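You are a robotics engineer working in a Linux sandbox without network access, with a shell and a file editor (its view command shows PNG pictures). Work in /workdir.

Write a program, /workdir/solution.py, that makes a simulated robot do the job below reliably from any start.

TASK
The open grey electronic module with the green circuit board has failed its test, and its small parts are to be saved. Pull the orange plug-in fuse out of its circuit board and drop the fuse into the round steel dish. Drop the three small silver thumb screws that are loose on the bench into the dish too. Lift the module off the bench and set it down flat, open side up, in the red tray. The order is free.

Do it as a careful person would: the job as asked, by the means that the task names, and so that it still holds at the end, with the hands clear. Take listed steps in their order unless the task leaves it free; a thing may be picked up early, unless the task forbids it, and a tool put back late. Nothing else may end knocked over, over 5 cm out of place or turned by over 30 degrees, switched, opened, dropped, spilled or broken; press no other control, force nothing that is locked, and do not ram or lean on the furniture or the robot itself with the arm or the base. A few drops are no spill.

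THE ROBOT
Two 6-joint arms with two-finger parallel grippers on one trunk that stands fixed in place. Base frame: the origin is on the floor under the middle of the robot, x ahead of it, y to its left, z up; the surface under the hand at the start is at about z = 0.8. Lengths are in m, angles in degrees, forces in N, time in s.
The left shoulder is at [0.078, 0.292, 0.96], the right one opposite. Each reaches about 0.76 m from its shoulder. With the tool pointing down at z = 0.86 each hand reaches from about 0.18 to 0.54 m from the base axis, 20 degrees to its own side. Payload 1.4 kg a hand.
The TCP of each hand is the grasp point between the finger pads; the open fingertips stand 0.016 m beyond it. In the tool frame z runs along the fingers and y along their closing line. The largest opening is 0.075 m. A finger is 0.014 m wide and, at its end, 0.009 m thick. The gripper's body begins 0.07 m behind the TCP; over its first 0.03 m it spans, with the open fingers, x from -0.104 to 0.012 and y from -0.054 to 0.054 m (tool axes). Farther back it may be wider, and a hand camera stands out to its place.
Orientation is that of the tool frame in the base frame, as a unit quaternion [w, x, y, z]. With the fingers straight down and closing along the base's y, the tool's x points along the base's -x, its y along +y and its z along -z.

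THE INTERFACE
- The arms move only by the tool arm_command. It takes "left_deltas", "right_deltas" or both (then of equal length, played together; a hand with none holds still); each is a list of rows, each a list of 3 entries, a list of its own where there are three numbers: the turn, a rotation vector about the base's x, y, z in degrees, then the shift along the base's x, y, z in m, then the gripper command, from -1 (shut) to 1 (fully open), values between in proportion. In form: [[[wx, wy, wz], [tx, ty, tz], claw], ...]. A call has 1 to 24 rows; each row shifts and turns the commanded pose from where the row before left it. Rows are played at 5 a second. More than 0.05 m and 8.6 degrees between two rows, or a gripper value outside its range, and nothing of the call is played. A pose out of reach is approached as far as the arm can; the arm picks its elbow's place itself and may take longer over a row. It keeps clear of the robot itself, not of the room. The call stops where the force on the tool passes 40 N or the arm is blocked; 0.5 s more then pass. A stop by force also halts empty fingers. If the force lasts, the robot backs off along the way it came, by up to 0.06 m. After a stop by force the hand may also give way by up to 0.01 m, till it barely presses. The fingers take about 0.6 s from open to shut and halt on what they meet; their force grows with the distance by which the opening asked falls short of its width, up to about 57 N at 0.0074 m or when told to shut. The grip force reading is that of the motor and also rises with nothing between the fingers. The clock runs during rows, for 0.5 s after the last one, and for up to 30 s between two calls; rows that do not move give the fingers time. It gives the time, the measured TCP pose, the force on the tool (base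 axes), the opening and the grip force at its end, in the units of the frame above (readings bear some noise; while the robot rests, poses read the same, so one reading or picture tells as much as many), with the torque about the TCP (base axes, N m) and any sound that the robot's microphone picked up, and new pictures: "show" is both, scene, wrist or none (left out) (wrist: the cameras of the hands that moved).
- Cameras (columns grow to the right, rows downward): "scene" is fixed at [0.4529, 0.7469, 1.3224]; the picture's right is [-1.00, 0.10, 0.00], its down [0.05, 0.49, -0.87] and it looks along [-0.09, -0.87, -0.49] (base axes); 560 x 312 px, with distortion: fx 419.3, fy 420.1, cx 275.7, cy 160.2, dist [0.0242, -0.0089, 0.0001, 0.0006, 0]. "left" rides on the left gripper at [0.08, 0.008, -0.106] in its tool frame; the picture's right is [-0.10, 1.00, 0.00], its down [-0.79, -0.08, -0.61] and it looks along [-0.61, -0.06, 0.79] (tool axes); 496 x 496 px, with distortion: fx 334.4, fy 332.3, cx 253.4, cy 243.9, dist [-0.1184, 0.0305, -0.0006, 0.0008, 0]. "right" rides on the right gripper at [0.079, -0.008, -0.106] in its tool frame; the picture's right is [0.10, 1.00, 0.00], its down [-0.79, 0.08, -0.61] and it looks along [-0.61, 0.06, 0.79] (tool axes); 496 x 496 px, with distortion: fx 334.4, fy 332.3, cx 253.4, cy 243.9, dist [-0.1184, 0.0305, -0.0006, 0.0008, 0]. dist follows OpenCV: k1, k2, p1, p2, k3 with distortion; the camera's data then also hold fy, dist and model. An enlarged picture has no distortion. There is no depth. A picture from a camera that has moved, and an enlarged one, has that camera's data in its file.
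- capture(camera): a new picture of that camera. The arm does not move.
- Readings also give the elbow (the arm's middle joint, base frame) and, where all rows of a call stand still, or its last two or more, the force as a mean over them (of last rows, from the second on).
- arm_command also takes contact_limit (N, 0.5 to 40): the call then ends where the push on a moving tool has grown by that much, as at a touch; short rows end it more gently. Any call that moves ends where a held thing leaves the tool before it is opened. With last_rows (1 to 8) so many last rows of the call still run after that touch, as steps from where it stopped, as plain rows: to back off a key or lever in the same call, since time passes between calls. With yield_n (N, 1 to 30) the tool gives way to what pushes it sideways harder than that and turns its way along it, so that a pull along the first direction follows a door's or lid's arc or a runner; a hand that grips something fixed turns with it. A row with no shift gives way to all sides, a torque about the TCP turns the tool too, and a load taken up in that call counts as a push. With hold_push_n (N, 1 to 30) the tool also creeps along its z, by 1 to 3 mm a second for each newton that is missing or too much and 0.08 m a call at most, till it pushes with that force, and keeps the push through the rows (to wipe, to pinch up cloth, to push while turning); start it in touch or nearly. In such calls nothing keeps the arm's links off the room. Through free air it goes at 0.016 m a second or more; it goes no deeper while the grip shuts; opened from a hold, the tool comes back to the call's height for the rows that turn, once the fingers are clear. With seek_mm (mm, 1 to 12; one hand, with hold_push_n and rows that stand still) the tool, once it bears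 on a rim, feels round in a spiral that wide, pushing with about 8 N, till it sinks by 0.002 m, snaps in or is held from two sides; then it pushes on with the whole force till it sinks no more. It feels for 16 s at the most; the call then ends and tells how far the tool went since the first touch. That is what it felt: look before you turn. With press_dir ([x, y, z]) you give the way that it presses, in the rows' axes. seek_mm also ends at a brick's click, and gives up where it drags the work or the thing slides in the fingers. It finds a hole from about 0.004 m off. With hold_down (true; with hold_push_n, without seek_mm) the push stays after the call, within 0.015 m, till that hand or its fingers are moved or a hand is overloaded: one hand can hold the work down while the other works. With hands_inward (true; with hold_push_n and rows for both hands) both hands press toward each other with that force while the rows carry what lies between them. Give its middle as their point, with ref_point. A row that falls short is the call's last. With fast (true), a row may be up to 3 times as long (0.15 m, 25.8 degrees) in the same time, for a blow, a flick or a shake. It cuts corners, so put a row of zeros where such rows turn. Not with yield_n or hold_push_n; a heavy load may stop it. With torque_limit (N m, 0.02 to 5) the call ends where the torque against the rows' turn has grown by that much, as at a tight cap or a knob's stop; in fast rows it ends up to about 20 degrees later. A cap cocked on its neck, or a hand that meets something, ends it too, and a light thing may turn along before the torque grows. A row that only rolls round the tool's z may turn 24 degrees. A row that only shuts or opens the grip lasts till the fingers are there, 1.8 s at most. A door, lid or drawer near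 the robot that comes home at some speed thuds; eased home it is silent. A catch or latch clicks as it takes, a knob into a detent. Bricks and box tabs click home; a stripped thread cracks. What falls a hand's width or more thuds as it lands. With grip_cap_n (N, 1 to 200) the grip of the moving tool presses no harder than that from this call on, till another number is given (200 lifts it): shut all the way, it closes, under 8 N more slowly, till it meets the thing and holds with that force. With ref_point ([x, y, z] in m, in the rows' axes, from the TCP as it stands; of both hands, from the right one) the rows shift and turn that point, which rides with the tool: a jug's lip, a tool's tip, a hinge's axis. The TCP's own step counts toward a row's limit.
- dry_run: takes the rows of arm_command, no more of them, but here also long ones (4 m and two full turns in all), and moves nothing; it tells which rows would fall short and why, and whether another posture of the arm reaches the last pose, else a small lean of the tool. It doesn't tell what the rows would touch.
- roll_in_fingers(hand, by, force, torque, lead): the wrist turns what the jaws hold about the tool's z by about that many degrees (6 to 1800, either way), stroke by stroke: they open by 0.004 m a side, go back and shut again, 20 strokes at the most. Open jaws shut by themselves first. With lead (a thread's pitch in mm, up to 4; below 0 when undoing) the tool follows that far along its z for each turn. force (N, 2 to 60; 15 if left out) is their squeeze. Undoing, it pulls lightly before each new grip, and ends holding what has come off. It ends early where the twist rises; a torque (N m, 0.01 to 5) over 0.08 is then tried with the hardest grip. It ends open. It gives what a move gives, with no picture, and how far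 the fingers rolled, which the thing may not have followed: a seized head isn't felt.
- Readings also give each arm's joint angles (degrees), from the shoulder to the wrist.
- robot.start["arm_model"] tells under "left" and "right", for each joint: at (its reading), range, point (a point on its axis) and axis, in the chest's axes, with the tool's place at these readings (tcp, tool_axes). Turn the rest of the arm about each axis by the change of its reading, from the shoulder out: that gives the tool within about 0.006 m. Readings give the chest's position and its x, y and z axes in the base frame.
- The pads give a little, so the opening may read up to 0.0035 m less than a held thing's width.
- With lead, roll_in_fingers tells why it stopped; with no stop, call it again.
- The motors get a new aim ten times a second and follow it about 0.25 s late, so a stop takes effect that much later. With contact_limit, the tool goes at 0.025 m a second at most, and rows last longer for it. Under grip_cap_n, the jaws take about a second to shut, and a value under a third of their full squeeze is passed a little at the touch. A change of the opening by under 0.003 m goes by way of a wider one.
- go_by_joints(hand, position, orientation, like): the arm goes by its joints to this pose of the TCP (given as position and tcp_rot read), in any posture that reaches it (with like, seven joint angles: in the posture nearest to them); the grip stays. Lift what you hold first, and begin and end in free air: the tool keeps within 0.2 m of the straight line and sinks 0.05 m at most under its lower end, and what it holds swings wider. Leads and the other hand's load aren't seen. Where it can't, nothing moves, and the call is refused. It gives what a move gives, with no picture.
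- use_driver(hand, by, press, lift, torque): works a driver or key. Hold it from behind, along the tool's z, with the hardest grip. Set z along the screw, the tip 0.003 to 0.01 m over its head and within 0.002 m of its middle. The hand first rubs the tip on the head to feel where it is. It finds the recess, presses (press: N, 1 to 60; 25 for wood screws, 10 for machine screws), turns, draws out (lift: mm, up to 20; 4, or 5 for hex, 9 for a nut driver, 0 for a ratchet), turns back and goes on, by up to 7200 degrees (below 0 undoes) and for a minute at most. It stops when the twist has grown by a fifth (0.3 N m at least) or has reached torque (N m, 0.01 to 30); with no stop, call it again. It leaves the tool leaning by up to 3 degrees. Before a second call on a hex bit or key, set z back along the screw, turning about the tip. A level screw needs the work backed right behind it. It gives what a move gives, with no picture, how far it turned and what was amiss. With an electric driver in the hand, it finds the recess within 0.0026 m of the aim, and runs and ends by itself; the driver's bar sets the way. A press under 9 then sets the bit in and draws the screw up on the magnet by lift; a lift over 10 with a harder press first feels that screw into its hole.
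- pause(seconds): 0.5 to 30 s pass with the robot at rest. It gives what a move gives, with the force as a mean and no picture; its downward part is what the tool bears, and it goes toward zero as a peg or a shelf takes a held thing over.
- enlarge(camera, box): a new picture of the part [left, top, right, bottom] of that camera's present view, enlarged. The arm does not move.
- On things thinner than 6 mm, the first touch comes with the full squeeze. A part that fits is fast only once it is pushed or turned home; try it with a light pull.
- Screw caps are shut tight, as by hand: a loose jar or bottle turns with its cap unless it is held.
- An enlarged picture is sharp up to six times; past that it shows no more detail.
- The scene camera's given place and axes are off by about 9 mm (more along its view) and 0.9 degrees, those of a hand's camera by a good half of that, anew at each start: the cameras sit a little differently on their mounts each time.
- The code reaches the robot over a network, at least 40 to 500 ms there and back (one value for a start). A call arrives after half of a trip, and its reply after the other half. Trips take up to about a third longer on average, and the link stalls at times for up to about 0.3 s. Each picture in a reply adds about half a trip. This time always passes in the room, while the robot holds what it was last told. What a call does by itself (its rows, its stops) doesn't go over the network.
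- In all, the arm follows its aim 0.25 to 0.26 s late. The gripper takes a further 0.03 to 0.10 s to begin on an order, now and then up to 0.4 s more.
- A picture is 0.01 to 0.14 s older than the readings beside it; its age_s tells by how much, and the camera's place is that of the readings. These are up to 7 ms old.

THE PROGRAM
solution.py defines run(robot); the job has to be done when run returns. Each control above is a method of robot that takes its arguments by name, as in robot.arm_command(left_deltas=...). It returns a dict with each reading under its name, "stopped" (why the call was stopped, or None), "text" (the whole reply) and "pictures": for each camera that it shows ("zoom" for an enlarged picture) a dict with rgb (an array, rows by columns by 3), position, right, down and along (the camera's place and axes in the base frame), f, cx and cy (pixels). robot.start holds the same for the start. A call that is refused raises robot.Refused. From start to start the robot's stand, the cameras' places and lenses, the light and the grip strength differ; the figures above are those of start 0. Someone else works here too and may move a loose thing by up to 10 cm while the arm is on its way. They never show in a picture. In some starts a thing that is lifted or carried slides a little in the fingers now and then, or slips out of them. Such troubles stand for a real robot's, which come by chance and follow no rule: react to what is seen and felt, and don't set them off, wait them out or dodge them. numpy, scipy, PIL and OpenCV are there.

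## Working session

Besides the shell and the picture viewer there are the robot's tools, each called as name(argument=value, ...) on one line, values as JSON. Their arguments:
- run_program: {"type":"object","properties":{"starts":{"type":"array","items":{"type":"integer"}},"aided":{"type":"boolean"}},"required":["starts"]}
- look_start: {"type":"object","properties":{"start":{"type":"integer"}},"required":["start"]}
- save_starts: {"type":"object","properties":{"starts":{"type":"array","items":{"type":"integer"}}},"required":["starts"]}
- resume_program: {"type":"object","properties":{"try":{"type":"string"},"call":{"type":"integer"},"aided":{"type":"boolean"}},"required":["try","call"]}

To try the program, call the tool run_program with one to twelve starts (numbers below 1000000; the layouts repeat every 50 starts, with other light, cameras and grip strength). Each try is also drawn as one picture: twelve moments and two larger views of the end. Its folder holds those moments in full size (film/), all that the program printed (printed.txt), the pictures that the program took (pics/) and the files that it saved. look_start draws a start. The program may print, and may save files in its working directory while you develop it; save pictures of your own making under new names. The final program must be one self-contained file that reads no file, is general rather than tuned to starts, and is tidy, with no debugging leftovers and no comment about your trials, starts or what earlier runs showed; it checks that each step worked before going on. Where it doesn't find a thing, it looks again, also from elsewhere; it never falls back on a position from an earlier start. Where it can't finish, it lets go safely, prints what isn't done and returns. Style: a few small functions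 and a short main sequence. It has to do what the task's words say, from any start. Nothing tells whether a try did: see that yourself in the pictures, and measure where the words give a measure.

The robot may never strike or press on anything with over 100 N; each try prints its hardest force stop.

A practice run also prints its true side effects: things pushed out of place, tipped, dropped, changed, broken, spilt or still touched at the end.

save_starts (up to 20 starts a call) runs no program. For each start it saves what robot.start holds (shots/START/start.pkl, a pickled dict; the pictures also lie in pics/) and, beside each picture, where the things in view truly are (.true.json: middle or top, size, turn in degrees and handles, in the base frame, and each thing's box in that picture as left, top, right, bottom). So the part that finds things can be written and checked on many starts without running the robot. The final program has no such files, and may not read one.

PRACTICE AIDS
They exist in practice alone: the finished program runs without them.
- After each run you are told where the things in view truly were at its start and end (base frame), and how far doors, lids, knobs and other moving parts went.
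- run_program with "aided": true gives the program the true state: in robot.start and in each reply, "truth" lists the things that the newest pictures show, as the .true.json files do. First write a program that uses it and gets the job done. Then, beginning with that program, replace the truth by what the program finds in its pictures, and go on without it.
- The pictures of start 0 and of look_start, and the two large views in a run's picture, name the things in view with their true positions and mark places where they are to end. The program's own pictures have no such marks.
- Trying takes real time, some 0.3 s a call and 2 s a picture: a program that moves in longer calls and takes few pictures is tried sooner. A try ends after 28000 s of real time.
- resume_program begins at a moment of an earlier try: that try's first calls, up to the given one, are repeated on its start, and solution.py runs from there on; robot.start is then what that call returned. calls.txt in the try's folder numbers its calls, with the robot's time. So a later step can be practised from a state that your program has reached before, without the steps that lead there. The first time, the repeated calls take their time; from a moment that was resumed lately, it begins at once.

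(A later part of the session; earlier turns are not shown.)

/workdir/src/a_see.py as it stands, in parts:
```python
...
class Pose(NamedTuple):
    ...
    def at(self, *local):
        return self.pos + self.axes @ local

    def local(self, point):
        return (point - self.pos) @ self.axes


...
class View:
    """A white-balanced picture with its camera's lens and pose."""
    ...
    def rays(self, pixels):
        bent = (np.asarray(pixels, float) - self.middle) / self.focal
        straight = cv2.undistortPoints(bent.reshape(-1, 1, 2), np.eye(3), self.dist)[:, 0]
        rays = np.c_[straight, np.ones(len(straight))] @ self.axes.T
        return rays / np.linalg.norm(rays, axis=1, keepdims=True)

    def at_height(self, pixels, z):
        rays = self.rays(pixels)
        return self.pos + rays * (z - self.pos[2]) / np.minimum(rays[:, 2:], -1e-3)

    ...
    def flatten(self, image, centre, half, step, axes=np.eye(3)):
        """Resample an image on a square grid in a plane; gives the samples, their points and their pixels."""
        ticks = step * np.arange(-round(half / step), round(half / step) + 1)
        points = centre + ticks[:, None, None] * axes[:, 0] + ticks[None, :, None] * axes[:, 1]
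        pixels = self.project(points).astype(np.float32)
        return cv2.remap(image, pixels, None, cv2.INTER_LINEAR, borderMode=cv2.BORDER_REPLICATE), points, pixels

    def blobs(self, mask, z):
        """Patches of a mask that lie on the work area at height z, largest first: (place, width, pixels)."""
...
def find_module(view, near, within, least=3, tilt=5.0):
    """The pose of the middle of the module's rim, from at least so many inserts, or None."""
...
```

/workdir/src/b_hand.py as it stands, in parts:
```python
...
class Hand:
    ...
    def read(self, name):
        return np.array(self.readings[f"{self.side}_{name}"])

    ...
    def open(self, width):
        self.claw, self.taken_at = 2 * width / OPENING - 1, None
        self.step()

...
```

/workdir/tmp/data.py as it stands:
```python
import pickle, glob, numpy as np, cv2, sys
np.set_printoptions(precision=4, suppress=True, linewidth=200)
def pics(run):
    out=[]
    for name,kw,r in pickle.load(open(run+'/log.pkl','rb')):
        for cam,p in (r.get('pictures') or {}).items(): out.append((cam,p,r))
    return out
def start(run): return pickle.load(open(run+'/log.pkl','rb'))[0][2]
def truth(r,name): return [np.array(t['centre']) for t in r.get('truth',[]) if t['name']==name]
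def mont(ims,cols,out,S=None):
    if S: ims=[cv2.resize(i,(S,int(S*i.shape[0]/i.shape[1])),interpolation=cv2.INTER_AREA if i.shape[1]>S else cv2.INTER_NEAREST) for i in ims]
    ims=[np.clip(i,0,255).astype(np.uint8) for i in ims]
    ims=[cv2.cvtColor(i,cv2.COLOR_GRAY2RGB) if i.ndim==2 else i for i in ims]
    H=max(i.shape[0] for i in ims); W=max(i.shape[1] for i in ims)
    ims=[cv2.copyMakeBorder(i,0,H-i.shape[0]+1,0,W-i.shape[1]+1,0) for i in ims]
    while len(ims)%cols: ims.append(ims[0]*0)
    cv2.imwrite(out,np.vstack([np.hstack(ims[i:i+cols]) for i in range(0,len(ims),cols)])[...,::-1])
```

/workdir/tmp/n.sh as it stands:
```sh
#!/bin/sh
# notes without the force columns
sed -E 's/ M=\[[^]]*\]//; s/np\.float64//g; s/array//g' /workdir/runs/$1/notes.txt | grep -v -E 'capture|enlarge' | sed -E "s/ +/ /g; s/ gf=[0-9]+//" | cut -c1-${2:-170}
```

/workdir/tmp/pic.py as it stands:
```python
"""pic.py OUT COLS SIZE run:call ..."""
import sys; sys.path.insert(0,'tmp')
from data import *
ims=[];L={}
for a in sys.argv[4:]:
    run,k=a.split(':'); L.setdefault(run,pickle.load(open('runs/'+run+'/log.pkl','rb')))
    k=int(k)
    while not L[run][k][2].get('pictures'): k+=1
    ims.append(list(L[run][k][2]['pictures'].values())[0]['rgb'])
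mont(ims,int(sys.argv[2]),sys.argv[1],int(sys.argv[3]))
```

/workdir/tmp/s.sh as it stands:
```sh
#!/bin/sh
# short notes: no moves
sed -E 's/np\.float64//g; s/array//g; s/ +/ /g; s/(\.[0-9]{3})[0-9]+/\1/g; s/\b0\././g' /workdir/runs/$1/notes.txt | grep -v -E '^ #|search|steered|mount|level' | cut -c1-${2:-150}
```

```bash
cd /workdir && python tmp/pic.py tmp/a.png 3 496 018_start35:60 018_start35:65 018_start34:41 018_start34:34 018_start31:60 018_start32:60; grep -m1 -H 'loose fuse' runs/018_start3[0-3]/notes.txt | cut -c1-150
```

```text
runs/018_start30/notes.txt:   loose fuse [0.4395 0.0954 0.818 ] [0.4388 0.0957 0.818 ] [([0.431, 0.098, 0.821], 53.0, 90)]
runs/018_start31/notes.txt:   loose fuse [0.4837 0.1773 0.818 ] [0.4804 0.1774 0.818 ] [([0.474, 0.182, 0.824], -90.0, 180)]
runs/018_start32/notes.txt:   loose fuse [0.5244 0.1215 0.818 ] [0.5216 0.1194 0.818 ] [([0.517, 0.124, 0.818], -90.0, 57)]
runs/018_start33/notes.txt:   loose fuse [0.3859 0.1052 0.818 ] [0.3734 0.1047 0.818 ] [([0.373, 0.106, 0.819], -99.0, 107)]
```

View /workdir/tmp/a.png

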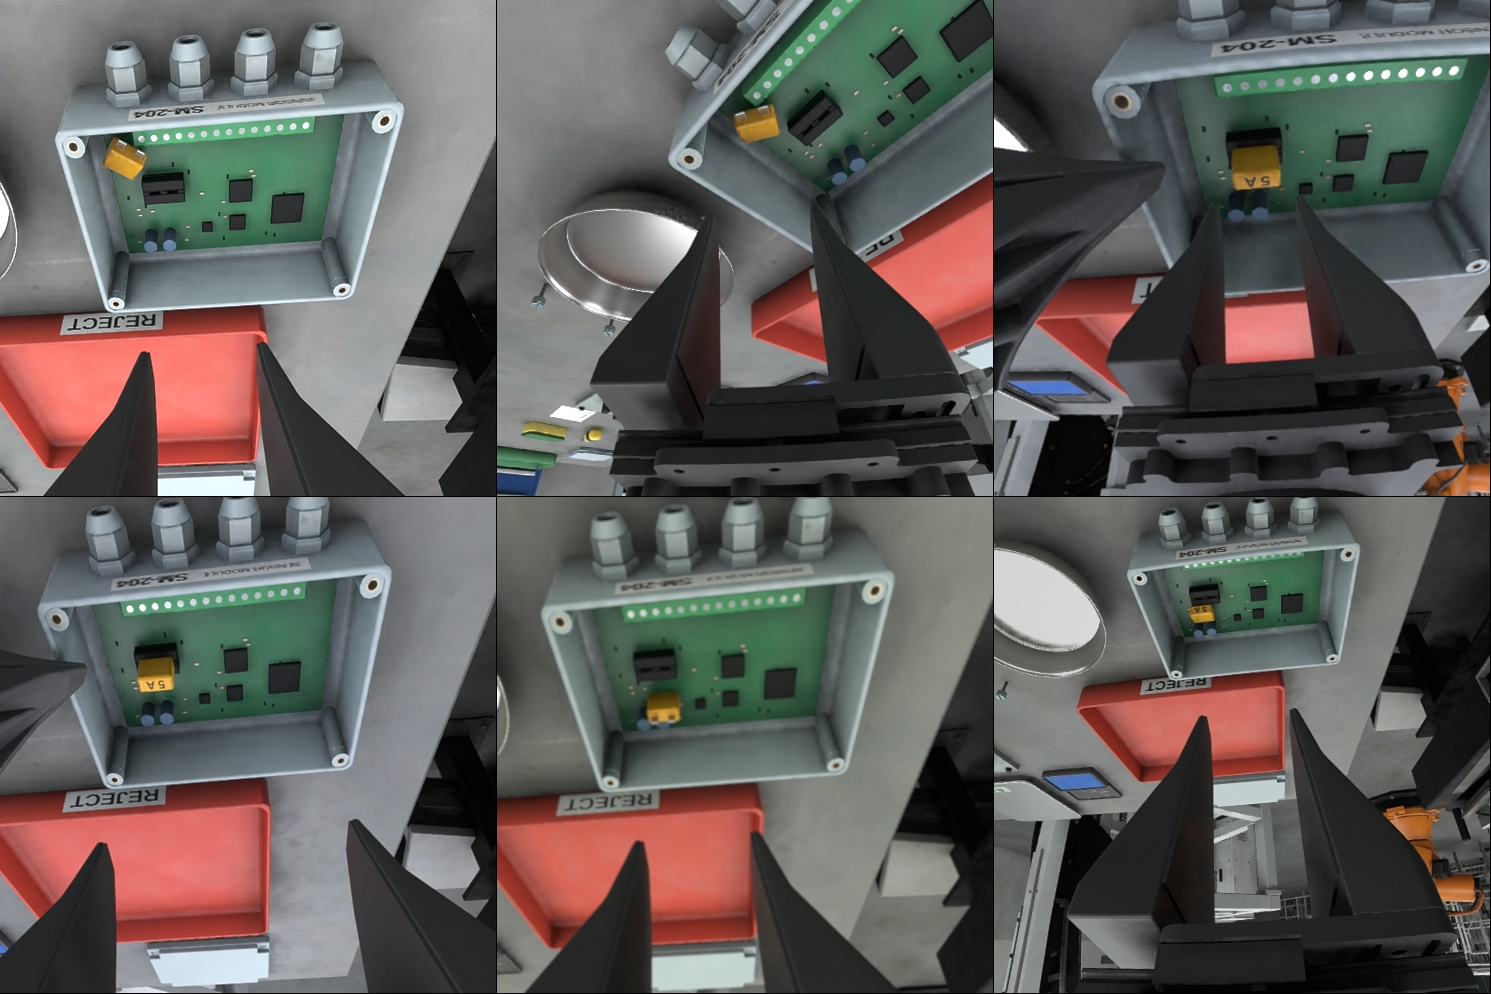

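```bash
cd /workdir && cat > tmp/t20.py <<'E'
import sys; sys.path.insert(0,'tmp')
from data import *
def note(*a): pass
exec(open('src/a_see.py').read())
log=pickle.load(open('runs/018_start34/log.pkl','rb'))
p=log[41][2]['pictures']['left']; v=View(p)
print(v.rgb[160,262],v.rgb[182,250],p['rgb'][160,262])
orange = (v.red > 1.07 * v.green) & (v.red < 1.7 * v.green) & (v.green > 1.35 * v.blue)
print([(b[0],round(b[1],4)) for b in v.blobs(orange,0.8345)])
# finger profile
log=pickle.load(open('runs/018_start35/log.pkl','rb')); r=log[65][2]; p=r['pictures']['left']; v=View(p)
R=Rotation.from_quat(r['left_tcp_rot'],scalar_first=True).as_matrix(); T=Pose(np.array(r['left_position']),R)
for px in ([215,213],[205,235],[192,265],[160,303],[100,380],[222,300],[222,390],[315,198],[335,243],[375,290],[432,362]):
    d=v.rays([px])[0]@R; o=T.local(v.pos); print(px,((o+d*(0.007-o[0])/d[0])*1000).round(1))
ims=[]
for run,k in (('018_start35',60),('018_start31',60)):
    log=pickle.load(open('runs/'+run+'/log.pkl','rb')); p=log[k][2]['pictures']['zoom']; v=View(p)
    m=find_module(v,v.at_height([[230,180]],0.86)[0],0.1)
    f=v.flatten(v.rgb,m.at(0,0,-0.033),0.1,0.00025,m.axes)[0][100:-100].copy()
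    for t in range(-100,101,10):
        c=(255,255,0) if t%50==0 else (90,90,255)
        for u in range(-70,71,10): cv2.circle(f,(400+4*t,300+4*u),1+(t%50==0 and u%50==0),c,-1)
    ims.append(f)
mont(ims,2,'tmp/a.png')
E
python tmp/t20.py
```

```text
[101.5385  75.6579  17.4194] [187.2115 137.193   67.7419] [96 75 18]
[(array([0.4404, 0.129 , 0.8345]), np.float64(0.0245)), (array([0.7933, 0.3528, 0.8345]), np.float64(0.0223))]Traceback (most recent call last):
  File "/workdir/tmp/t20.py", line 12, in <module>
    R=Rotation.from_quat(r['left_tcp_rot'],scalar_first=True).as_matrix(); T=Pose(np.array(r['left_position']),R)
                         ~^^^^^^^^^^^^^^^^
KeyError: 'left_tcp_rot'
```

View /workdir/tmp/a.png

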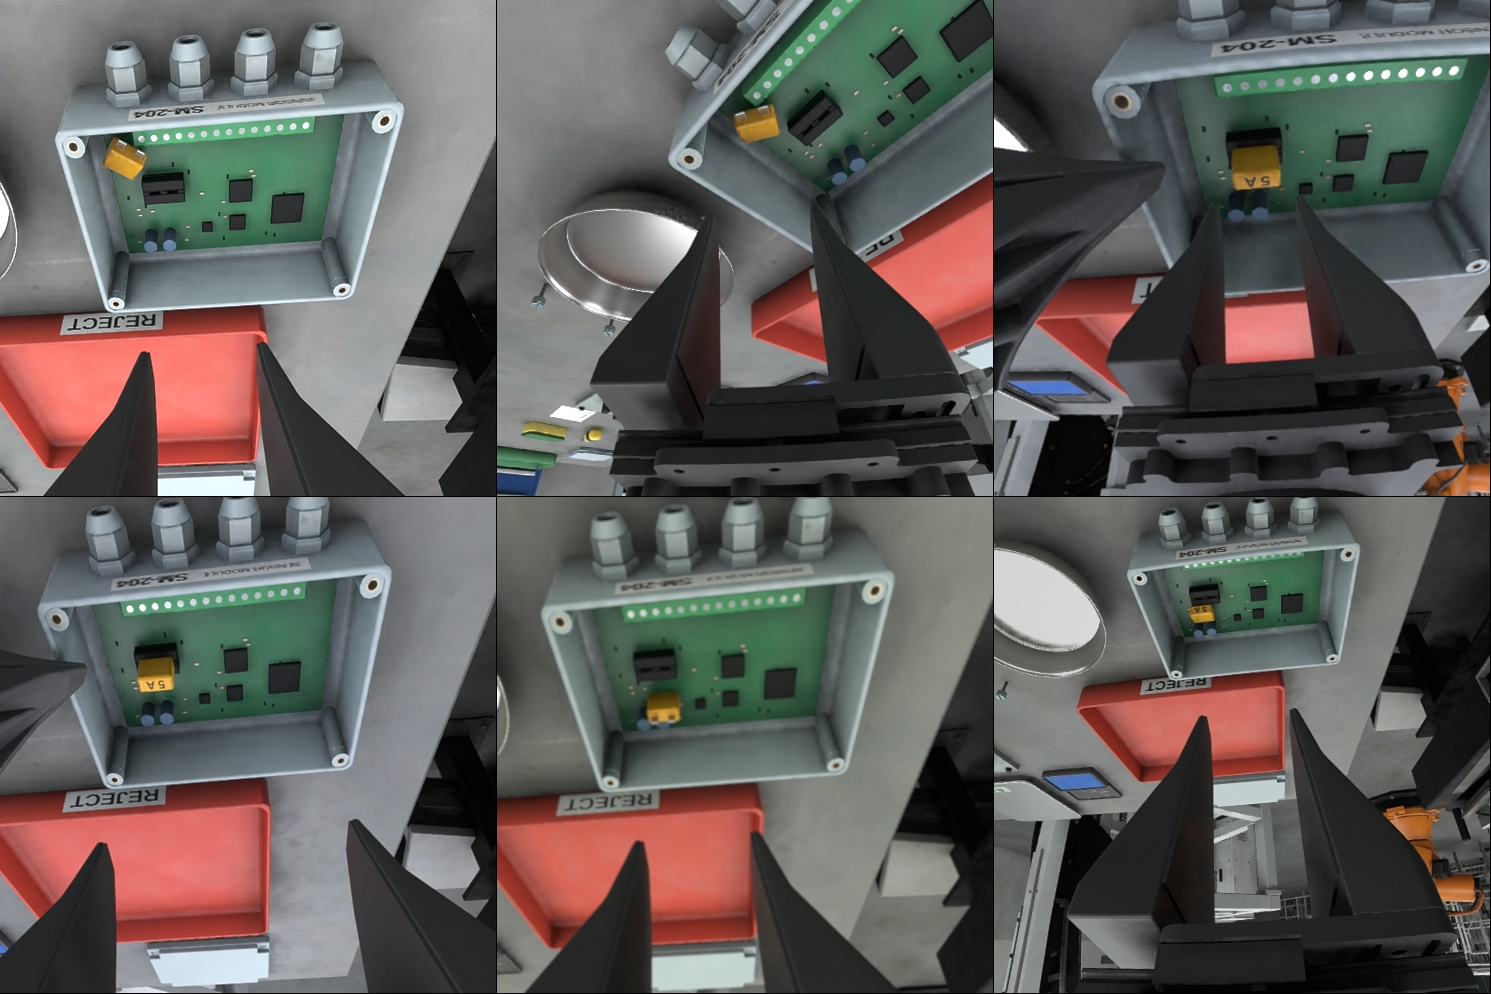

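```bash
cd /workdir && sed -i "s/r=log\[65\]\[2\]; p=r\['pictures'\]\['left'\]/r=log[64][2]; p=log[65][2]['pictures']['left']/" tmp/t20.py && python tmp/t20.py
```

```text
[101.5385  75.6579  17.4194] [187.2115 137.193   67.7419] [96 75 18]
[(array([0.4404, 0.129 , 0.8345]), np.float64(0.0245)), (array([0.7933, 0.3528, 0.8345]), np.float64(0.0223))]
[215, 213] [  7.  -16.1  11.6]
[205, 235] [  7.  -18.6  -3.8]
[192, 265] [  7.  -21.2 -21. ]
[160, 303] [  7.  -28.8 -38. ]
[100, 380] [  7.  -39.4 -63.9]
[222, 300] [  7.   -9.5 -38.3]
[222, 390] [  7.   -7.5 -67.4]
[315, 198] [ 7.  26.4 16.9]
[335, 243] [  7.   28.6 -15. ]
[375, 290] [  7.   35.9 -38.8]
[432, 362] [  7.   42.9 -64. ]
```

View /workdir/tmp/a.png

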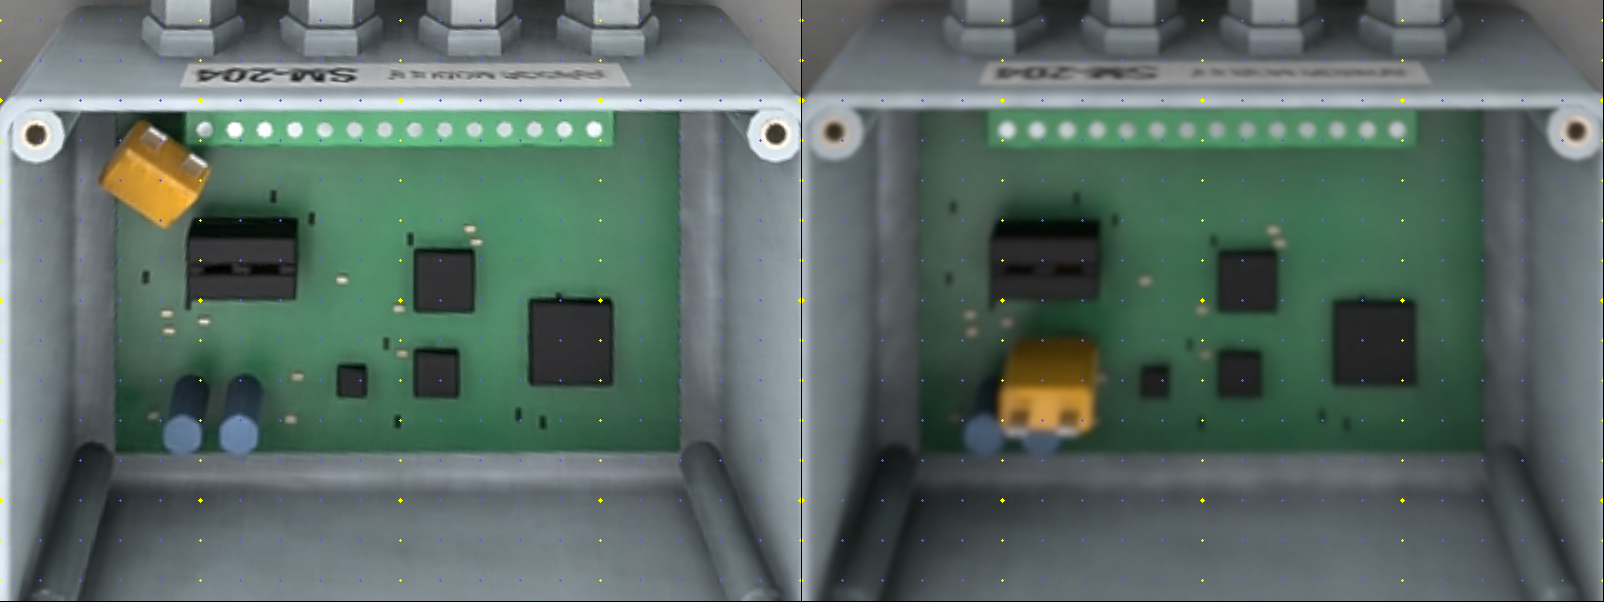

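```bash
cd /workdir && sh tmp/n.sh 018_start30 170 | grep -B7 -m1 'SETBACK the left arm stopped' | cut -c1-150; sh tmp/s.sh 018_start30 | sed -n '/FAULT screw/,$p' | grep -v dish | head -40;  sh tmp/n.sh 018_start30 170 | grep -B6 -m1 'SETBACK the right arm stopped' | cut -c1-150; sh tmp/s.sh 018_start33 | sed -n '/FAULT module/,/== save_l/p'; grep -h -A8 'FAULT module' runs/018_start33/notes.txt | grep -c . ; grep -n -E 'enlarge|SETBACK|FAULT' runs/018_start33/notes.txt | sed -n '/FAULT module/,+7p' | cut -c1-60
```

```text
 loose fuse [0.4396 0.0956 0.818 ] [0.4388 0.0957 0.818 ] [([0.431, 0.098, 0.821], 23.0, 90)]
 #86 t=122 L d=[-2.0, 0.0, -52.0] p=[443.3, 92.3, 862.7] rv=[-2.4, -14.4, -28.2] F=[-0.6, 0.0, 1.9] op=39.9 
 #87 t=123 L d=[-6.0, 2.0, -5.0] p=[438.2, 94.3, 856.8] rv=[-2.2, -13.6, -28.3] F=[0.2, -0.7, 1.1] op=39.9 
 loose fuse [0.4388 0.0957 0.818 ] [0.4395 0.0944 0.818 ] [([0.431, 0.098, 0.821], 23.0, 90)]
 #89 t=125 L d=[3.0, -3.0, -33.0] p=[439.0, 93.0, 836.1] rv=[-1.9, -13.2, -28.3] F=[1.0, -1.5, 7.6] op=39.9 
 #90 t=126 L d=[2.0, -2.0, -12.0] p=[438.9, 92.7, 835.1] rv=[-1.9, -13.2, -28.5] F=[-2.9, 2.5, 10.5] op=39.9 
 #91 t=127 L d=[2.0, -1.0, -11.0] p=[440.7, 91.4, 829.4] rv=[-2.1, -13.1, -28.2] F=[-0.3, -0.6, 0.8] op=39.9 {'stopped in row 3 (left hand)': 'the for
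SETBACK the left arm stopped in row 3 (left hand): the force on the tool passed its limit at 40 N (the readings are from after the stop); the commande
FAULT screw .147
SETBACK the right arm lost the screw (injected)
 count True 0 0
 loose .03 -.13 [([ .359, -.216, .822]), ([ .466, -.232, .822]), ([ .547, -.213, .822])]
 screw [ .366 -.210 .803] w 10.95 len .010
 screw [ .366 -.210 .805] w 10.54 len .012
 off [ 3.279 1.745 15.521]
FAULT screw .215
SETBACK the right arm lost the screw (injected)
 count True 0 0
 loose .03 -.13 [([ .362, -.172, .822]), ([ .466, -.231, .822]), ([ .546, -.212, .822])]
 screw [ .369 -.164 .806] w 11.06 len .017
 screw [ .370 -.165 .808] w 10.74 len .014
 off [10.985 -.045 11.277]
SETBACK the fingers did not shut on the screw
 count True 0 0
 loose .03 -.13 [([ .466, -.231, .822]), ([ .547, -.212, .822])]
 screw [ .466 -.231 .822] w 11.98 len .012
 screw [ .464 -.231 .825] w 12.24 len .014
 off [-4.034 -.633 3.230]
 count True 1 1
 loose .03 -.13 [([ .547, -.212, .822])]
 screw [ .546 -.212 .823] w 12.08 len .013
 screw [ .546 -.209 .823] w 12.09 len .016
 off [-2.858 -.968 2.510]
 count True 2 2
 loose .03 -.13 []
 loose .02 .11 []
 loose .06 .22 []
 loose .1 .01 []
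 loose .1 -.01 []
 loose -.04 -.18 [([ .361 , -.173, .822])]
 screw [ .370 -.164 .805] w 10.99 len .021
 screw [ .371 -.162 .805] w 10.48 len .020
 off [ 3.180 1.032 16.010]
SETBACK the right arm stopped in row 4 (right hand): the held thing left the tool; the commanded pose is now the measured one
 count True 2 2
 loose .03 -.13 []
 loose .02 .11 []
 loose .06 .22 []
 #322 t=456 R d=[-0.0, 1.0, -7.0] p=[368.4, -166.4, 814.3] rv=[5.0, -9.6, 22.4] F=[-4.6, -1.6, 22.2] op=31.6 
 #323 t=457 R d=[-0.0, 0.0, -7.0] p=[368.4, -166.3, 814.0] rv=[5.0, -9.6, 22.4] F=[-5.5, -0.7, 25.0] op=31.5 
 #324 t=458 R d=[0.0, -2.0, 19.0] p=[368.4, -167.0, 814.8] rv=[5.0, -9.6, 22.3] F=[-4.8, -0.2, 14.4] op=31.5 
 off [ 3.1809 1.0324 16.0102]
 #325 t=460 R d=[0.0, 0.0, 0.0] p=[370.0, -168.5, 814.6] rv=[4.7, -9.8, 22.6] F=[-3.5, -1.3, 13.6] op=9.9 
 #326 t=461 R d=[0.0, 0.0, 93.0] p=[364.9, -169.2, 834.4] rv=[4.7, -8.2, 22.7] F=[1.0, 0.2, 1.6] op=0.1 {'stopped in row 4 (right hand)': 'the held th
SETBACK the right arm stopped in row 4 (right hand): the held thing left the tool; the commanded pose is now the measured one
FAULT module .21
SETBACK the left arm lost the module (injected)
 module left [.478 .116 .878] [-14.413 -15.614 -4.028] [([.469, .11, .851], -90.0, 27)]
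SETBACK the module is not to be seen
SETBACK the module's rim is not to be seen
SETBACK the module's rim is not to be seen
SETBACK the module's rim is not to be seen
== save_loose_parts
9
208:FAULT module 0.21
210:SETBACK the left arm lost the module (injected)
220:  #159 enlarge left {'1.47 times; it has an f, cx and cy
230:SETBACK the module is not to be seen
236:  #171 enlarge left {'1.52 times; it has an f, cx and cy
237:SETBACK the module's rim is not to be seen
242:  #175 enlarge left {'1.47 times; it has an f, cx and cy
243:SETBACK the module's rim is not to be seen
```

```bash
cd /workdir && python - <<'E'
import pickle,glob,numpy as np
F=[]
for run in glob.glob('runs/016_*')+glob.glob('runs/018_*'):
    for n,kw,r in pickle.load(open(run+'/log.pkl','rb')):
        if n!='arm_command': continue
        h=list(kw)[0].split('_')[0]; p=r[h+'_position']
        if p[2]>0.89 and r[h+'_opening']>0.02: F.append(r[h+'_wrist_force'][2])
F=np.array(F); print(len(F),np.percentile(F,[1,10,50,90,99,99.8,100]))
E
for r in runs/018_*; do sh tmp/s.sh ${r#runs/} | grep count | awk '{printf "%s/%s ", $3,$4}'; echo; done
```

```text
1328 [-4.6    -3.2    -0.6     2.      3.173   3.6384  5.8   ]
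0/0 0/0 0/0 0/0 1/1 2/2 2/2 
0/0 1/1 2/2 3/3 3/3 3/3 
0/0 1/1 2/2 3/3 3/3 3/3 
0/0 1/1 2/2 3/3 3/3 3/3 
0/0 1/1 2/2 3/3 3/3 3/3 
0/0 1/1 1/1 1/1 2/2 3/3 3/3 
```

```bash
cd /workdir && cat mk.sh && wc -l src/*.py dev/rec.py && cat src/a_see.py
```

```text
#!/bin/sh
cd /workdir && cat src/a_see.py src/b_hand.py src/c_job.py dev/rec.py | sed "s/FAULTS_HERE/$1/" > solution.py && python -c "import ast;ast.parse(open('solution.py').read())"
  326 src/a_see.py
  176 src/b_hand.py
  359 src/c_job.py
   60 dev/rec.py
  921 total
"""Save the fuse and the thumb screws of a failed module in the dish, and put the module in the red tray."""

import itertools
from typing import NamedTuple

import cv2
import numpy as np
from scipy.ndimage import label, maximum_filter
from scipy.optimize import least_squares
from scipy.signal import fftconvolve
from scipy.spatial.transform import Rotation

UP = np.array([0.0, 0.0, 1.0])
BENCH = 0.8
CLEAR_HEIGHT = BENCH + 0.115
OPENING, WRIST_LENGTH = 0.075, 0.22
PAD_GRIP, TIP_GRIP = np.array([-0.003, 0, 0.004]), np.array([0.002, 0, 0.009])
JOINT_STIFFNESS = np.array([80, 80, 80, 80, 10, 10, 10])

MODULE_HEIGHT, MODULE_WEIGHT = 0.06, 3.5
MODULE_HALF, SIDE_WALL = np.array([0.065, 0.09]), 0.0885
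INSERTS = np.array([[-0.057, -0.082, 0], [-0.057, 0.082, 0], [0.057, 0.082, 0], [0.057, -0.082, 0]])
FUSE_SEAT, FUSE_ON_BOARD = np.array([-0.004, -0.04, -0.0255]), BENCH + 0.018
DISH_RADIUS, DISH_RIM, DISH_FLOOR = 0.0745, BENCH + 0.042, BENCH + 0.014
TRAY_HALF, TRAY_RIM, TRAY_FLOOR = np.array([0.1175, 0.135]), BENCH + 0.04, BENCH + 0.003
HEAD_WIDTH, HEAD_STANDING, LYING = 0.012, BENCH + 0.0225, BENCH + 0.006

CIRCLE = Rotation.from_euler("z", np.arange(0, 360, 2)[:, None], degrees=True).apply([1, 0, 0])
SQUARE = CIRCLE / abs(CIRCLE).max(1, keepdims=True)


class Pose(NamedTuple):
    pos: np.ndarray
    axes: np.ndarray

    def at(self, *local):
        return self.pos + self.axes @ local

    def local(self, point):
        return (point - self.pos) @ self.axes


def turn(vector):
    return Rotation.from_rotvec(vector, degrees=True).as_matrix()


def turn_between(a, b):
    return Rotation.from_matrix(b @ a.T).as_rotvec(degrees=True)


def upright(axes):
    """The smallest turn that makes the z of these axes vertical."""
    return Rotation.align_vectors([UP], [axes[:, 2]])[0].as_matrix()


def tool_axes(yaw, lean, roll=0):
    """Fingers pointing down, then swung forward by lean, heading toward yaw."""
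    return turn([0, 0, yaw]) @ turn([0, -lean, 0]) @ np.diag([-1.0, 1.0, -1.0]) @ turn([0, 0, roll])


def heading(vector):
    return np.degrees(np.arctan2(vector[1], vector[0]))


def unit(vector):
    return vector / np.linalg.norm(vector)


def flat_gap(a, b):
    return np.linalg.norm((a - b)[..., :2], axis=-1)


def camera_pose(picture):
    return Pose(np.array(picture["position"]), np.array([picture[name] for name in ("right", "down", "along")]).T)


class View:
    """A white-balanced picture with its camera's lens and pose."""

    def __init__(self, picture, pose=None):
        self.pos, self.axes = pose or camera_pose(picture)
        self.focal = np.array([picture["f"], picture.get("fy", picture["f"])])
        self.middle = np.array([picture["cx"], picture["cy"]])
        self.dist = np.array(picture.get("dist", np.zeros(5)), float)
        rgb = picture["rgb"].astype(np.float32)
        level = rgb.mean(2, keepdims=True)
        plain = (level[..., 0] > 50) & (level[..., 0] < 220) & (np.ptp(rgb, axis=2) < 0.3 * level[..., 0])
        self.rgb = rgb / np.median((rgb / (level + 1))[plain], 0) if plain.any() else rgb
        self.grey = self.rgb.mean(2)
        self.red, self.green, self.blue = cv2.split(cv2.GaussianBlur(self.rgb, (0, 0), 0.8) + 8)
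        self.tint = np.log((self.green + self.blue) / (2 * self.red))

    def project(self, points):
        local = (np.asarray(points) - self.pos) @ self.axes
        x, y = np.moveaxis(local[..., :2] / np.maximum(local[..., 2:], 1e-3), -1, 0)
        k1, k2, p1, p2, k3 = self.dist
        r2 = np.minimum(x * x + y * y, 2.0)
        gain = 1 + r2 * (k1 + r2 * (k2 + r2 * k3))
        bent = [x * gain + 2 * p1 * x * y + p2 * (r2 + 2 * x * x), y * gain + 2 * p2 * x * y + p1 * (r2 + 2 * y * y)]
        return np.stack(bent, -1) * self.focal + self.middle

    def rays(self, pixels):
        bent = (np.asarray(pixels, float) - self.middle) / self.focal
        straight = cv2.undistortPoints(bent.reshape(-1, 1, 2), np.eye(3), self.dist)[:, 0]
        rays = np.c_[straight, np.ones(len(straight))] @ self.axes.T
        return rays / np.linalg.norm(rays, axis=1, keepdims=True)

    def at_height(self, pixels, z):
        rays = self.rays(pixels)
        return self.pos + rays * (z - self.pos[2]) / np.minimum(rays[:, 2:], -1e-3)

    def shows(self, pixels, margin=0):
        return np.all((pixels >= margin) & (pixels < np.array(self.grey.shape[::-1]) - margin), axis=-1)

    def flatten(self, image, centre, half, step, axes=np.eye(3)):
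        """Resample an image on a square grid in a plane; gives the samples, their points and their pixels."""
        ticks = step * np.arange(-round(half / step), round(half / step) + 1)
        points = centre + ticks[:, None, None] * axes[:, 0] + ticks[None, :, None] * axes[:, 1]
        pixels = self.project(points).astype(np.float32)
        return cv2.remap(image, pixels, None, cv2.INTER_LINEAR, borderMode=cv2.BORDER_REPLICATE), points, pixels

    def blobs(self, mask, z):
        """Patches of a mask that lie on the work area at height z, largest first: (place, width, pixels)."""
        count, labels, stats, centres = cv2.connectedComponentsWithStats(mask.astype(np.uint8))
        found = []
        for index, place in enumerate(self.at_height(centres[1:], z) if count > 1 else [], 1):
            area = stats[index, cv2.CC_STAT_AREA]
            if area >= 12 and 0.15 < place[0] < 0.9 and -0.5 < place[1] < 0.45:
                width = np.sqrt(4 * area / np.pi) * np.linalg.norm(place - self.pos) / self.focal[0]
                found.append((place, width, np.argwhere(labels == index)[:, ::-1]))
        return sorted(found, key=lambda blob: -blob[1])


def radii(half, step):
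    count = round(half / step)
    return np.hypot(*np.mgrid[-count:count + 1, -count:count + 1]) * step


def find_board(view):
    """Roughly the middle of the green circuit board, or None."""
    green = (view.green > 1.3 * view.red) & (view.green > 1.1 * view.blue)
    boards = [place for place, width, _ in view.blobs(green, BENCH + 0.025) if width > 0.04]
    return boards[0] if boards else None


def insert_pixels(view, near):
    """Dark holes in plain grey bosses around a place, clearest first: the inserts in the corners of the module's rim."""
    step = 0.0005
    flat, _, pixels = view.flatten(view.rgb, near, 0.16, step)
    grey, radius = flat.mean(2), radii(0.004, step)
    pattern = cv2.GaussianBlur(np.clip((radius - 0.0016) / 0.0008, 0, 1).astype(np.float32), (0, 0), 1.0)
    score = np.pad(cv2.matchTemplate(grey, pattern, cv2.TM_CCOEFF_NORMED), len(pattern) // 2)
    ring = (radius > 0.003) & (radius < 0.0042)
    boss, colour = (cv2.filter2D(image, -1, ring / ring.sum()) for image in (grey, np.ptp(flat, axis=2)))
    plain = (boss > 70) & (colour < 0.2 * boss) & (cv2.erode(grey, ring.astype(np.uint8)) > 0.62 * boss)
    good = plain & (score == maximum_filter(score, 15)) & (score > 0.72) & (cv2.blur(grey, (3, 3)) < 0.8 * boss)
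    return pixels[good][np.argsort(-score[good])[:8]]


def fit_module(view, pairs, guess, leeway):
    """The misfit and the pose of the rim with these (insert, pixel) pairs.

    The leeway is how far the guess may be off, in mm along and in degrees about x, y and z."""
    inserts, pixels = (np.array(column) for column in zip(*pairs))

    def pose(x):
        return Pose(guess.pos + x[:3] / 1000, turn(x[3:]) @ guess.axes)

    def errors(x):
        pos, axes = pose(x)
        return np.r_[((view.project(pos + inserts @ axes.T) - pixels) / view.focal).ravel() / 0.0015, x / leeway]

    fit = least_squares(errors, np.zeros(6), method="lm")
    return 2 * fit.cost, pose(fit.x)


def pair_inserts(view, pixels, guess):
    """Each insert of a guessed pose with the clearest spot near it."""
    near = np.linalg.norm((view.project(guess.pos + INSERTS @ guess.axes.T)[:, None] - pixels) / view.focal, axis=2) < 0.1
    return [(insert, pixels[row.argmax()]) for insert, row in zip(INSERTS, near) if row.any()]


def find_module(view, near, within, least=3, tilt=5.0):
    """The pose of the middle of the module's rim, from at least so many inserts, or None."""
    pixels = insert_pixels(view, near)
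    points = view.at_height(pixels, near[2]) if len(pixels) else []
    fits = []
    for (a, b), (i, j) in itertools.product(itertools.permutations(points, 2), ((0, 1), (1, 2), (0, 2), (1, 3))):
        seen, model = b - a, INSERTS[j] - INSERTS[i]
        axes = turn([0, 0, heading(seen) - heading(model)])
        guess = Pose((a + b) / 2 - axes @ (INSERTS[i] + INSERTS[j]) / 2, axes @ turn([0, 0, 180 * (axes[0, 0] < 0)]))
        pairs = pair_inserts(view, pixels, guess)
        if abs(np.linalg.norm(seen) / np.linalg.norm(model) - 1) < 0.2 and flat_gap(guess.pos, near) < within and len(pairs) >= least:
            misfit, pose = fit_module(view, pairs, guess, [50, 50, 15, tilt, tilt, 15])
            fits += [(-len(pairs), misfit, pose)] * int(misfit < 20)
    return min(fits, key=lambda fit: fit[:2])[2] if fits else None


def track_module(view, module, least=2, loose=False):
    """The module's pose in a new picture if it is about where it was, else None. Stray spots are left out."""
    pairs = pair_inserts(view, insert_pixels(view, module.pos), module)
    for count in range(len(pairs), least - 1, -1):
        leeway = [12, 12, 10, 3, 3, 3] if loose and count > 2 else [10, 10, 4, 1, 1, 1.5]
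        fits = [fit_module(view, some, module, leeway) for some in itertools.combinations(pairs, count)]
        misfit, pose = min(fits, key=lambda fit: fit[0])
        note('   track', count, round(misfit, 1), pose.pos, turn_between(np.eye(3), pose.axes).round(1))
        if misfit < 16:
            return pose
    return None


def find_fuse(view, z, least=0.01):
    """The middle of the fuse's orange body, taken to be at height z, if at least so wide a patch of it shows; or None."""
    orange = (view.red > 1.07 * view.green) & (view.red < 1.7 * view.green) & (view.green > 1.35 * view.blue)
    fuses = [place for place, width, _ in view.blobs(orange, z) if least < width < 0.04]
    return fuses[0] if fuses else None


def find_dish(view):
    """The middle of the dish's rim: the grey place that most edges curve around at its radius, or None."""
    step = 0.002
    ahead = view.at_height([[view.middle[0], 0.4 * view.middle[1]]], DISH_RIM)[0]
    flat, points, pixels = view.flatten(np.dstack([np.log(view.grey + 20), view.tint]), ahead, 0.28, step)
    usable = view.shows(pixels, 2) & (flat_gap(points, view.pos) < 2.4 * (view.pos[2] - DISH_RIM))
    slope = np.stack(np.gradient(cv2.GaussianBlur(flat[..., 0], (0, 0), 0.6)), -1) @ [1, 1j]
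    edges = usable * abs(slope) ** 2 / (abs(slope) ** 2 + 0.02 ** 2)
    spokes = np.moveaxis(np.mgrid[-44:45, -44:45], 0, -1) @ [step, step * 1j]
    disc = abs(spokes) < 0.8 * DISH_RADIUS
    grey = fftconvolve(usable & (abs(flat[..., 1]) < 0.2), disc / disc.sum(), "same") > 0.6
    fits = []
    for radius in DISH_RADIUS * np.linspace(0.9, 1.08, 7):
        ring = np.exp(-((abs(spokes) - radius) / 0.0016) ** 2)
        waves = [fftconvolve(edges * np.exp(k * np.angle(slope)), ring * np.exp(-k * np.angle(spokes)), "same") for k in (2j, 4j)]
        score = grey * np.mean(waves, 0).real / ring.sum()
        fits.append((score.max(), radius, points.reshape(-1, 3)[score.argmax()]))
    score, radius, place = max(fits, key=lambda fit: fit[0])
    find_dish.score = score, radius, place
    return place if score > 0.4 else None


def find_tray(view):
    """The pose of the middle of the tray's floor, from its two sides that face the camera, or None."""
    red = (view.red > 1.6 * view.green) & (view.red > 1.6 * view.blue) & (view.green < 1.35 * view.blue)
    patches = view.blobs(cv2.morphologyEx(red.astype(np.uint8), cv2.MORPH_OPEN, np.ones((2, 2))), TRAY_RIM)
    if not patches or patches[0][1] < 0.08:
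        return None
    pixels = np.vstack([patch[2] for patch in patches if flat_gap(patch[0], patches[0][0]) < 0.25])
    outline = cv2.convexHull(pixels.astype(np.int32))[:, 0]
    angles = np.radians(np.arange(-45, 45, 0.5) + 90 * np.arange(4)[:, None])
    normals = np.stack([np.cos(angles), np.sin(angles)], -1)
    extents = np.min([(normals @ view.at_height(outline, z)[:, :2].T).max(-1) for z in (BENCH, TRAY_RIM)], 0)
    best = extents.sum(0).argmin()
    axes, high, low = turn([0, 0, np.degrees(angles[0, best])]), extents[:2, best], -extents[2:, best]
    find_tray.size = high - low
    if np.any(abs((high - low) / (2 * TRAY_HALF) - 0.95) > 0.15):
        return None
    middle = np.where((view.pos @ axes)[:2] < (high + low) / 2, low + TRAY_HALF, high - TRAY_HALF)
    return Pose(axes @ np.r_[middle, TRAY_FLOOR], axes)


def find_screws(view):
    """Roughly where the screws' heads are: small bluish spots amid plain grey."""
    screws = []
    for place, width, pixels in view.blobs(view.tint > 0.075, HEAD_STANDING):
        if 0.007 < width < 0.02 and np.ptp(pixels, axis=0).max() ** 2 < 2.5 * len(pixels) and view.shows(pixels, 15).all():
            around = abs(radii(0.018, 0.001) - 0.015) < 0.003
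            tint, grey = (view.flatten(image, place, 0.018, 0.001, facing(view, place))[0][around] for image in (view.tint, view.grey))
            if np.mean(abs(tint) < 0.06) > 0.7 and np.median(grey) > 45:
                screws.append(place)
    return screws


def count_screws(view, dish):
    """How many screws' heads an enlarged picture shows in the dish."""
    step = 0.0005
    tint, grey = (view.flatten(image, np.r_[dish[:2], DISH_FLOOR + 0.006], 0.07, step)[0] for image in (view.tint, view.grey))
    floor = radii(0.07, step) < 0.066
    heads = floor & (tint > 0.08) & (grey < 0.85 * np.percentile(grey[floor], 90))
    heads = cv2.morphologyEx(heads.astype(np.uint8), cv2.MORPH_CLOSE, np.ones((3, 3)))
    depth, count = cv2.distanceTransform(heads, cv2.DIST_L2, 5) * step, 0
    while depth.max() > 0.0037:
        cv2.circle(depth, cv2.minMaxLoc(depth)[3], round(0.009 / step), 0, cv2.FILLED)
        count += 1
    return count


def facing(view, point):
    """Axes of a plane square to the line of sight, the second one level."""
    ray = unit(point - view.pos)
    side = unit(np.cross(ray, UP))
    return np.c_[np.cross(side, ray), side, ray]


def measure_screw(view, near):
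    """From a close picture: the middle of a screw's head, ranged by its width, and the way its shank points."""
    step = 0.0002
    flat, points, _ = view.flatten(np.dstack([view.tint, view.grey]), near, 0.03, step, facing(view, near))
    radius = radii(0.03, step)
    inside, around = (np.median(flat[zone], 0) for zone in (radius < 0.004, abs(radius - 0.012) < 0.002))
    head = cv2.morphologyEx((flat[..., 0] > (inside[0] + around[0]) / 2).astype(np.uint8), cv2.MORPH_CLOSE, np.ones((11, 11)))
    head = part_at_middle(cv2.morphologyEx(head, cv2.MORPH_OPEN, cv2.getStructuringElement(cv2.MORPH_ELLIPSE, (29, 29))))
    if inside[0] - around[0] < 0.05 or not head.any():
        return None
    middle = points[head].mean(0)
    whole = points[part_at_middle(cv2.dilate(head.astype(np.uint8), np.ones((9, 9))) | (flat[..., 1] < 0.72 * around[1]))]
    end = whole[np.linalg.norm(whole - middle, axis=1).argmax()]
    along = unit(end - middle)
    width = np.sum(abs((points[head] - middle) @ along) < 0.002) * step ** 2 / 0.004
    middle = view.pos + (middle - view.pos) * HEAD_WIDTH / width
    note('   screw', middle, 'w', round(width * 1000, 2), 'len', np.linalg.norm(end - points[head].mean(0)).round(4))
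    return middle, view.at_height([view.project(end)], middle[2] - 0.0045)[0] - middle


def part_at_middle(mask):
    labels = label(mask)[0]
    return (labels == labels[len(labels) // 2, len(labels) // 2]) & (labels > 0)


def find_fingertip(image, guess):
    """The top of the dark finger that rises from below toward the guessed pixel."""
    left, top = np.round(guess).astype(int) - 28
    window = cv2.GaussianBlur(image, (0, 0), 0.6)[top:top + 68, left:left + 57]
    dark = window < np.percentile(window[-10:], 12) * 1.25 + 14
    labels = label(cv2.morphologyEx(dark.astype(np.uint8), cv2.MORPH_OPEN, np.ones((2, 2))))[0]
    rows, cols = np.nonzero(labels == np.bincount(labels[-1], labels[-1] > 0).argmax())
    return np.array([cols[rows <= rows.min() + 1].mean() + left, rows.min() - 1.0 + top])
```

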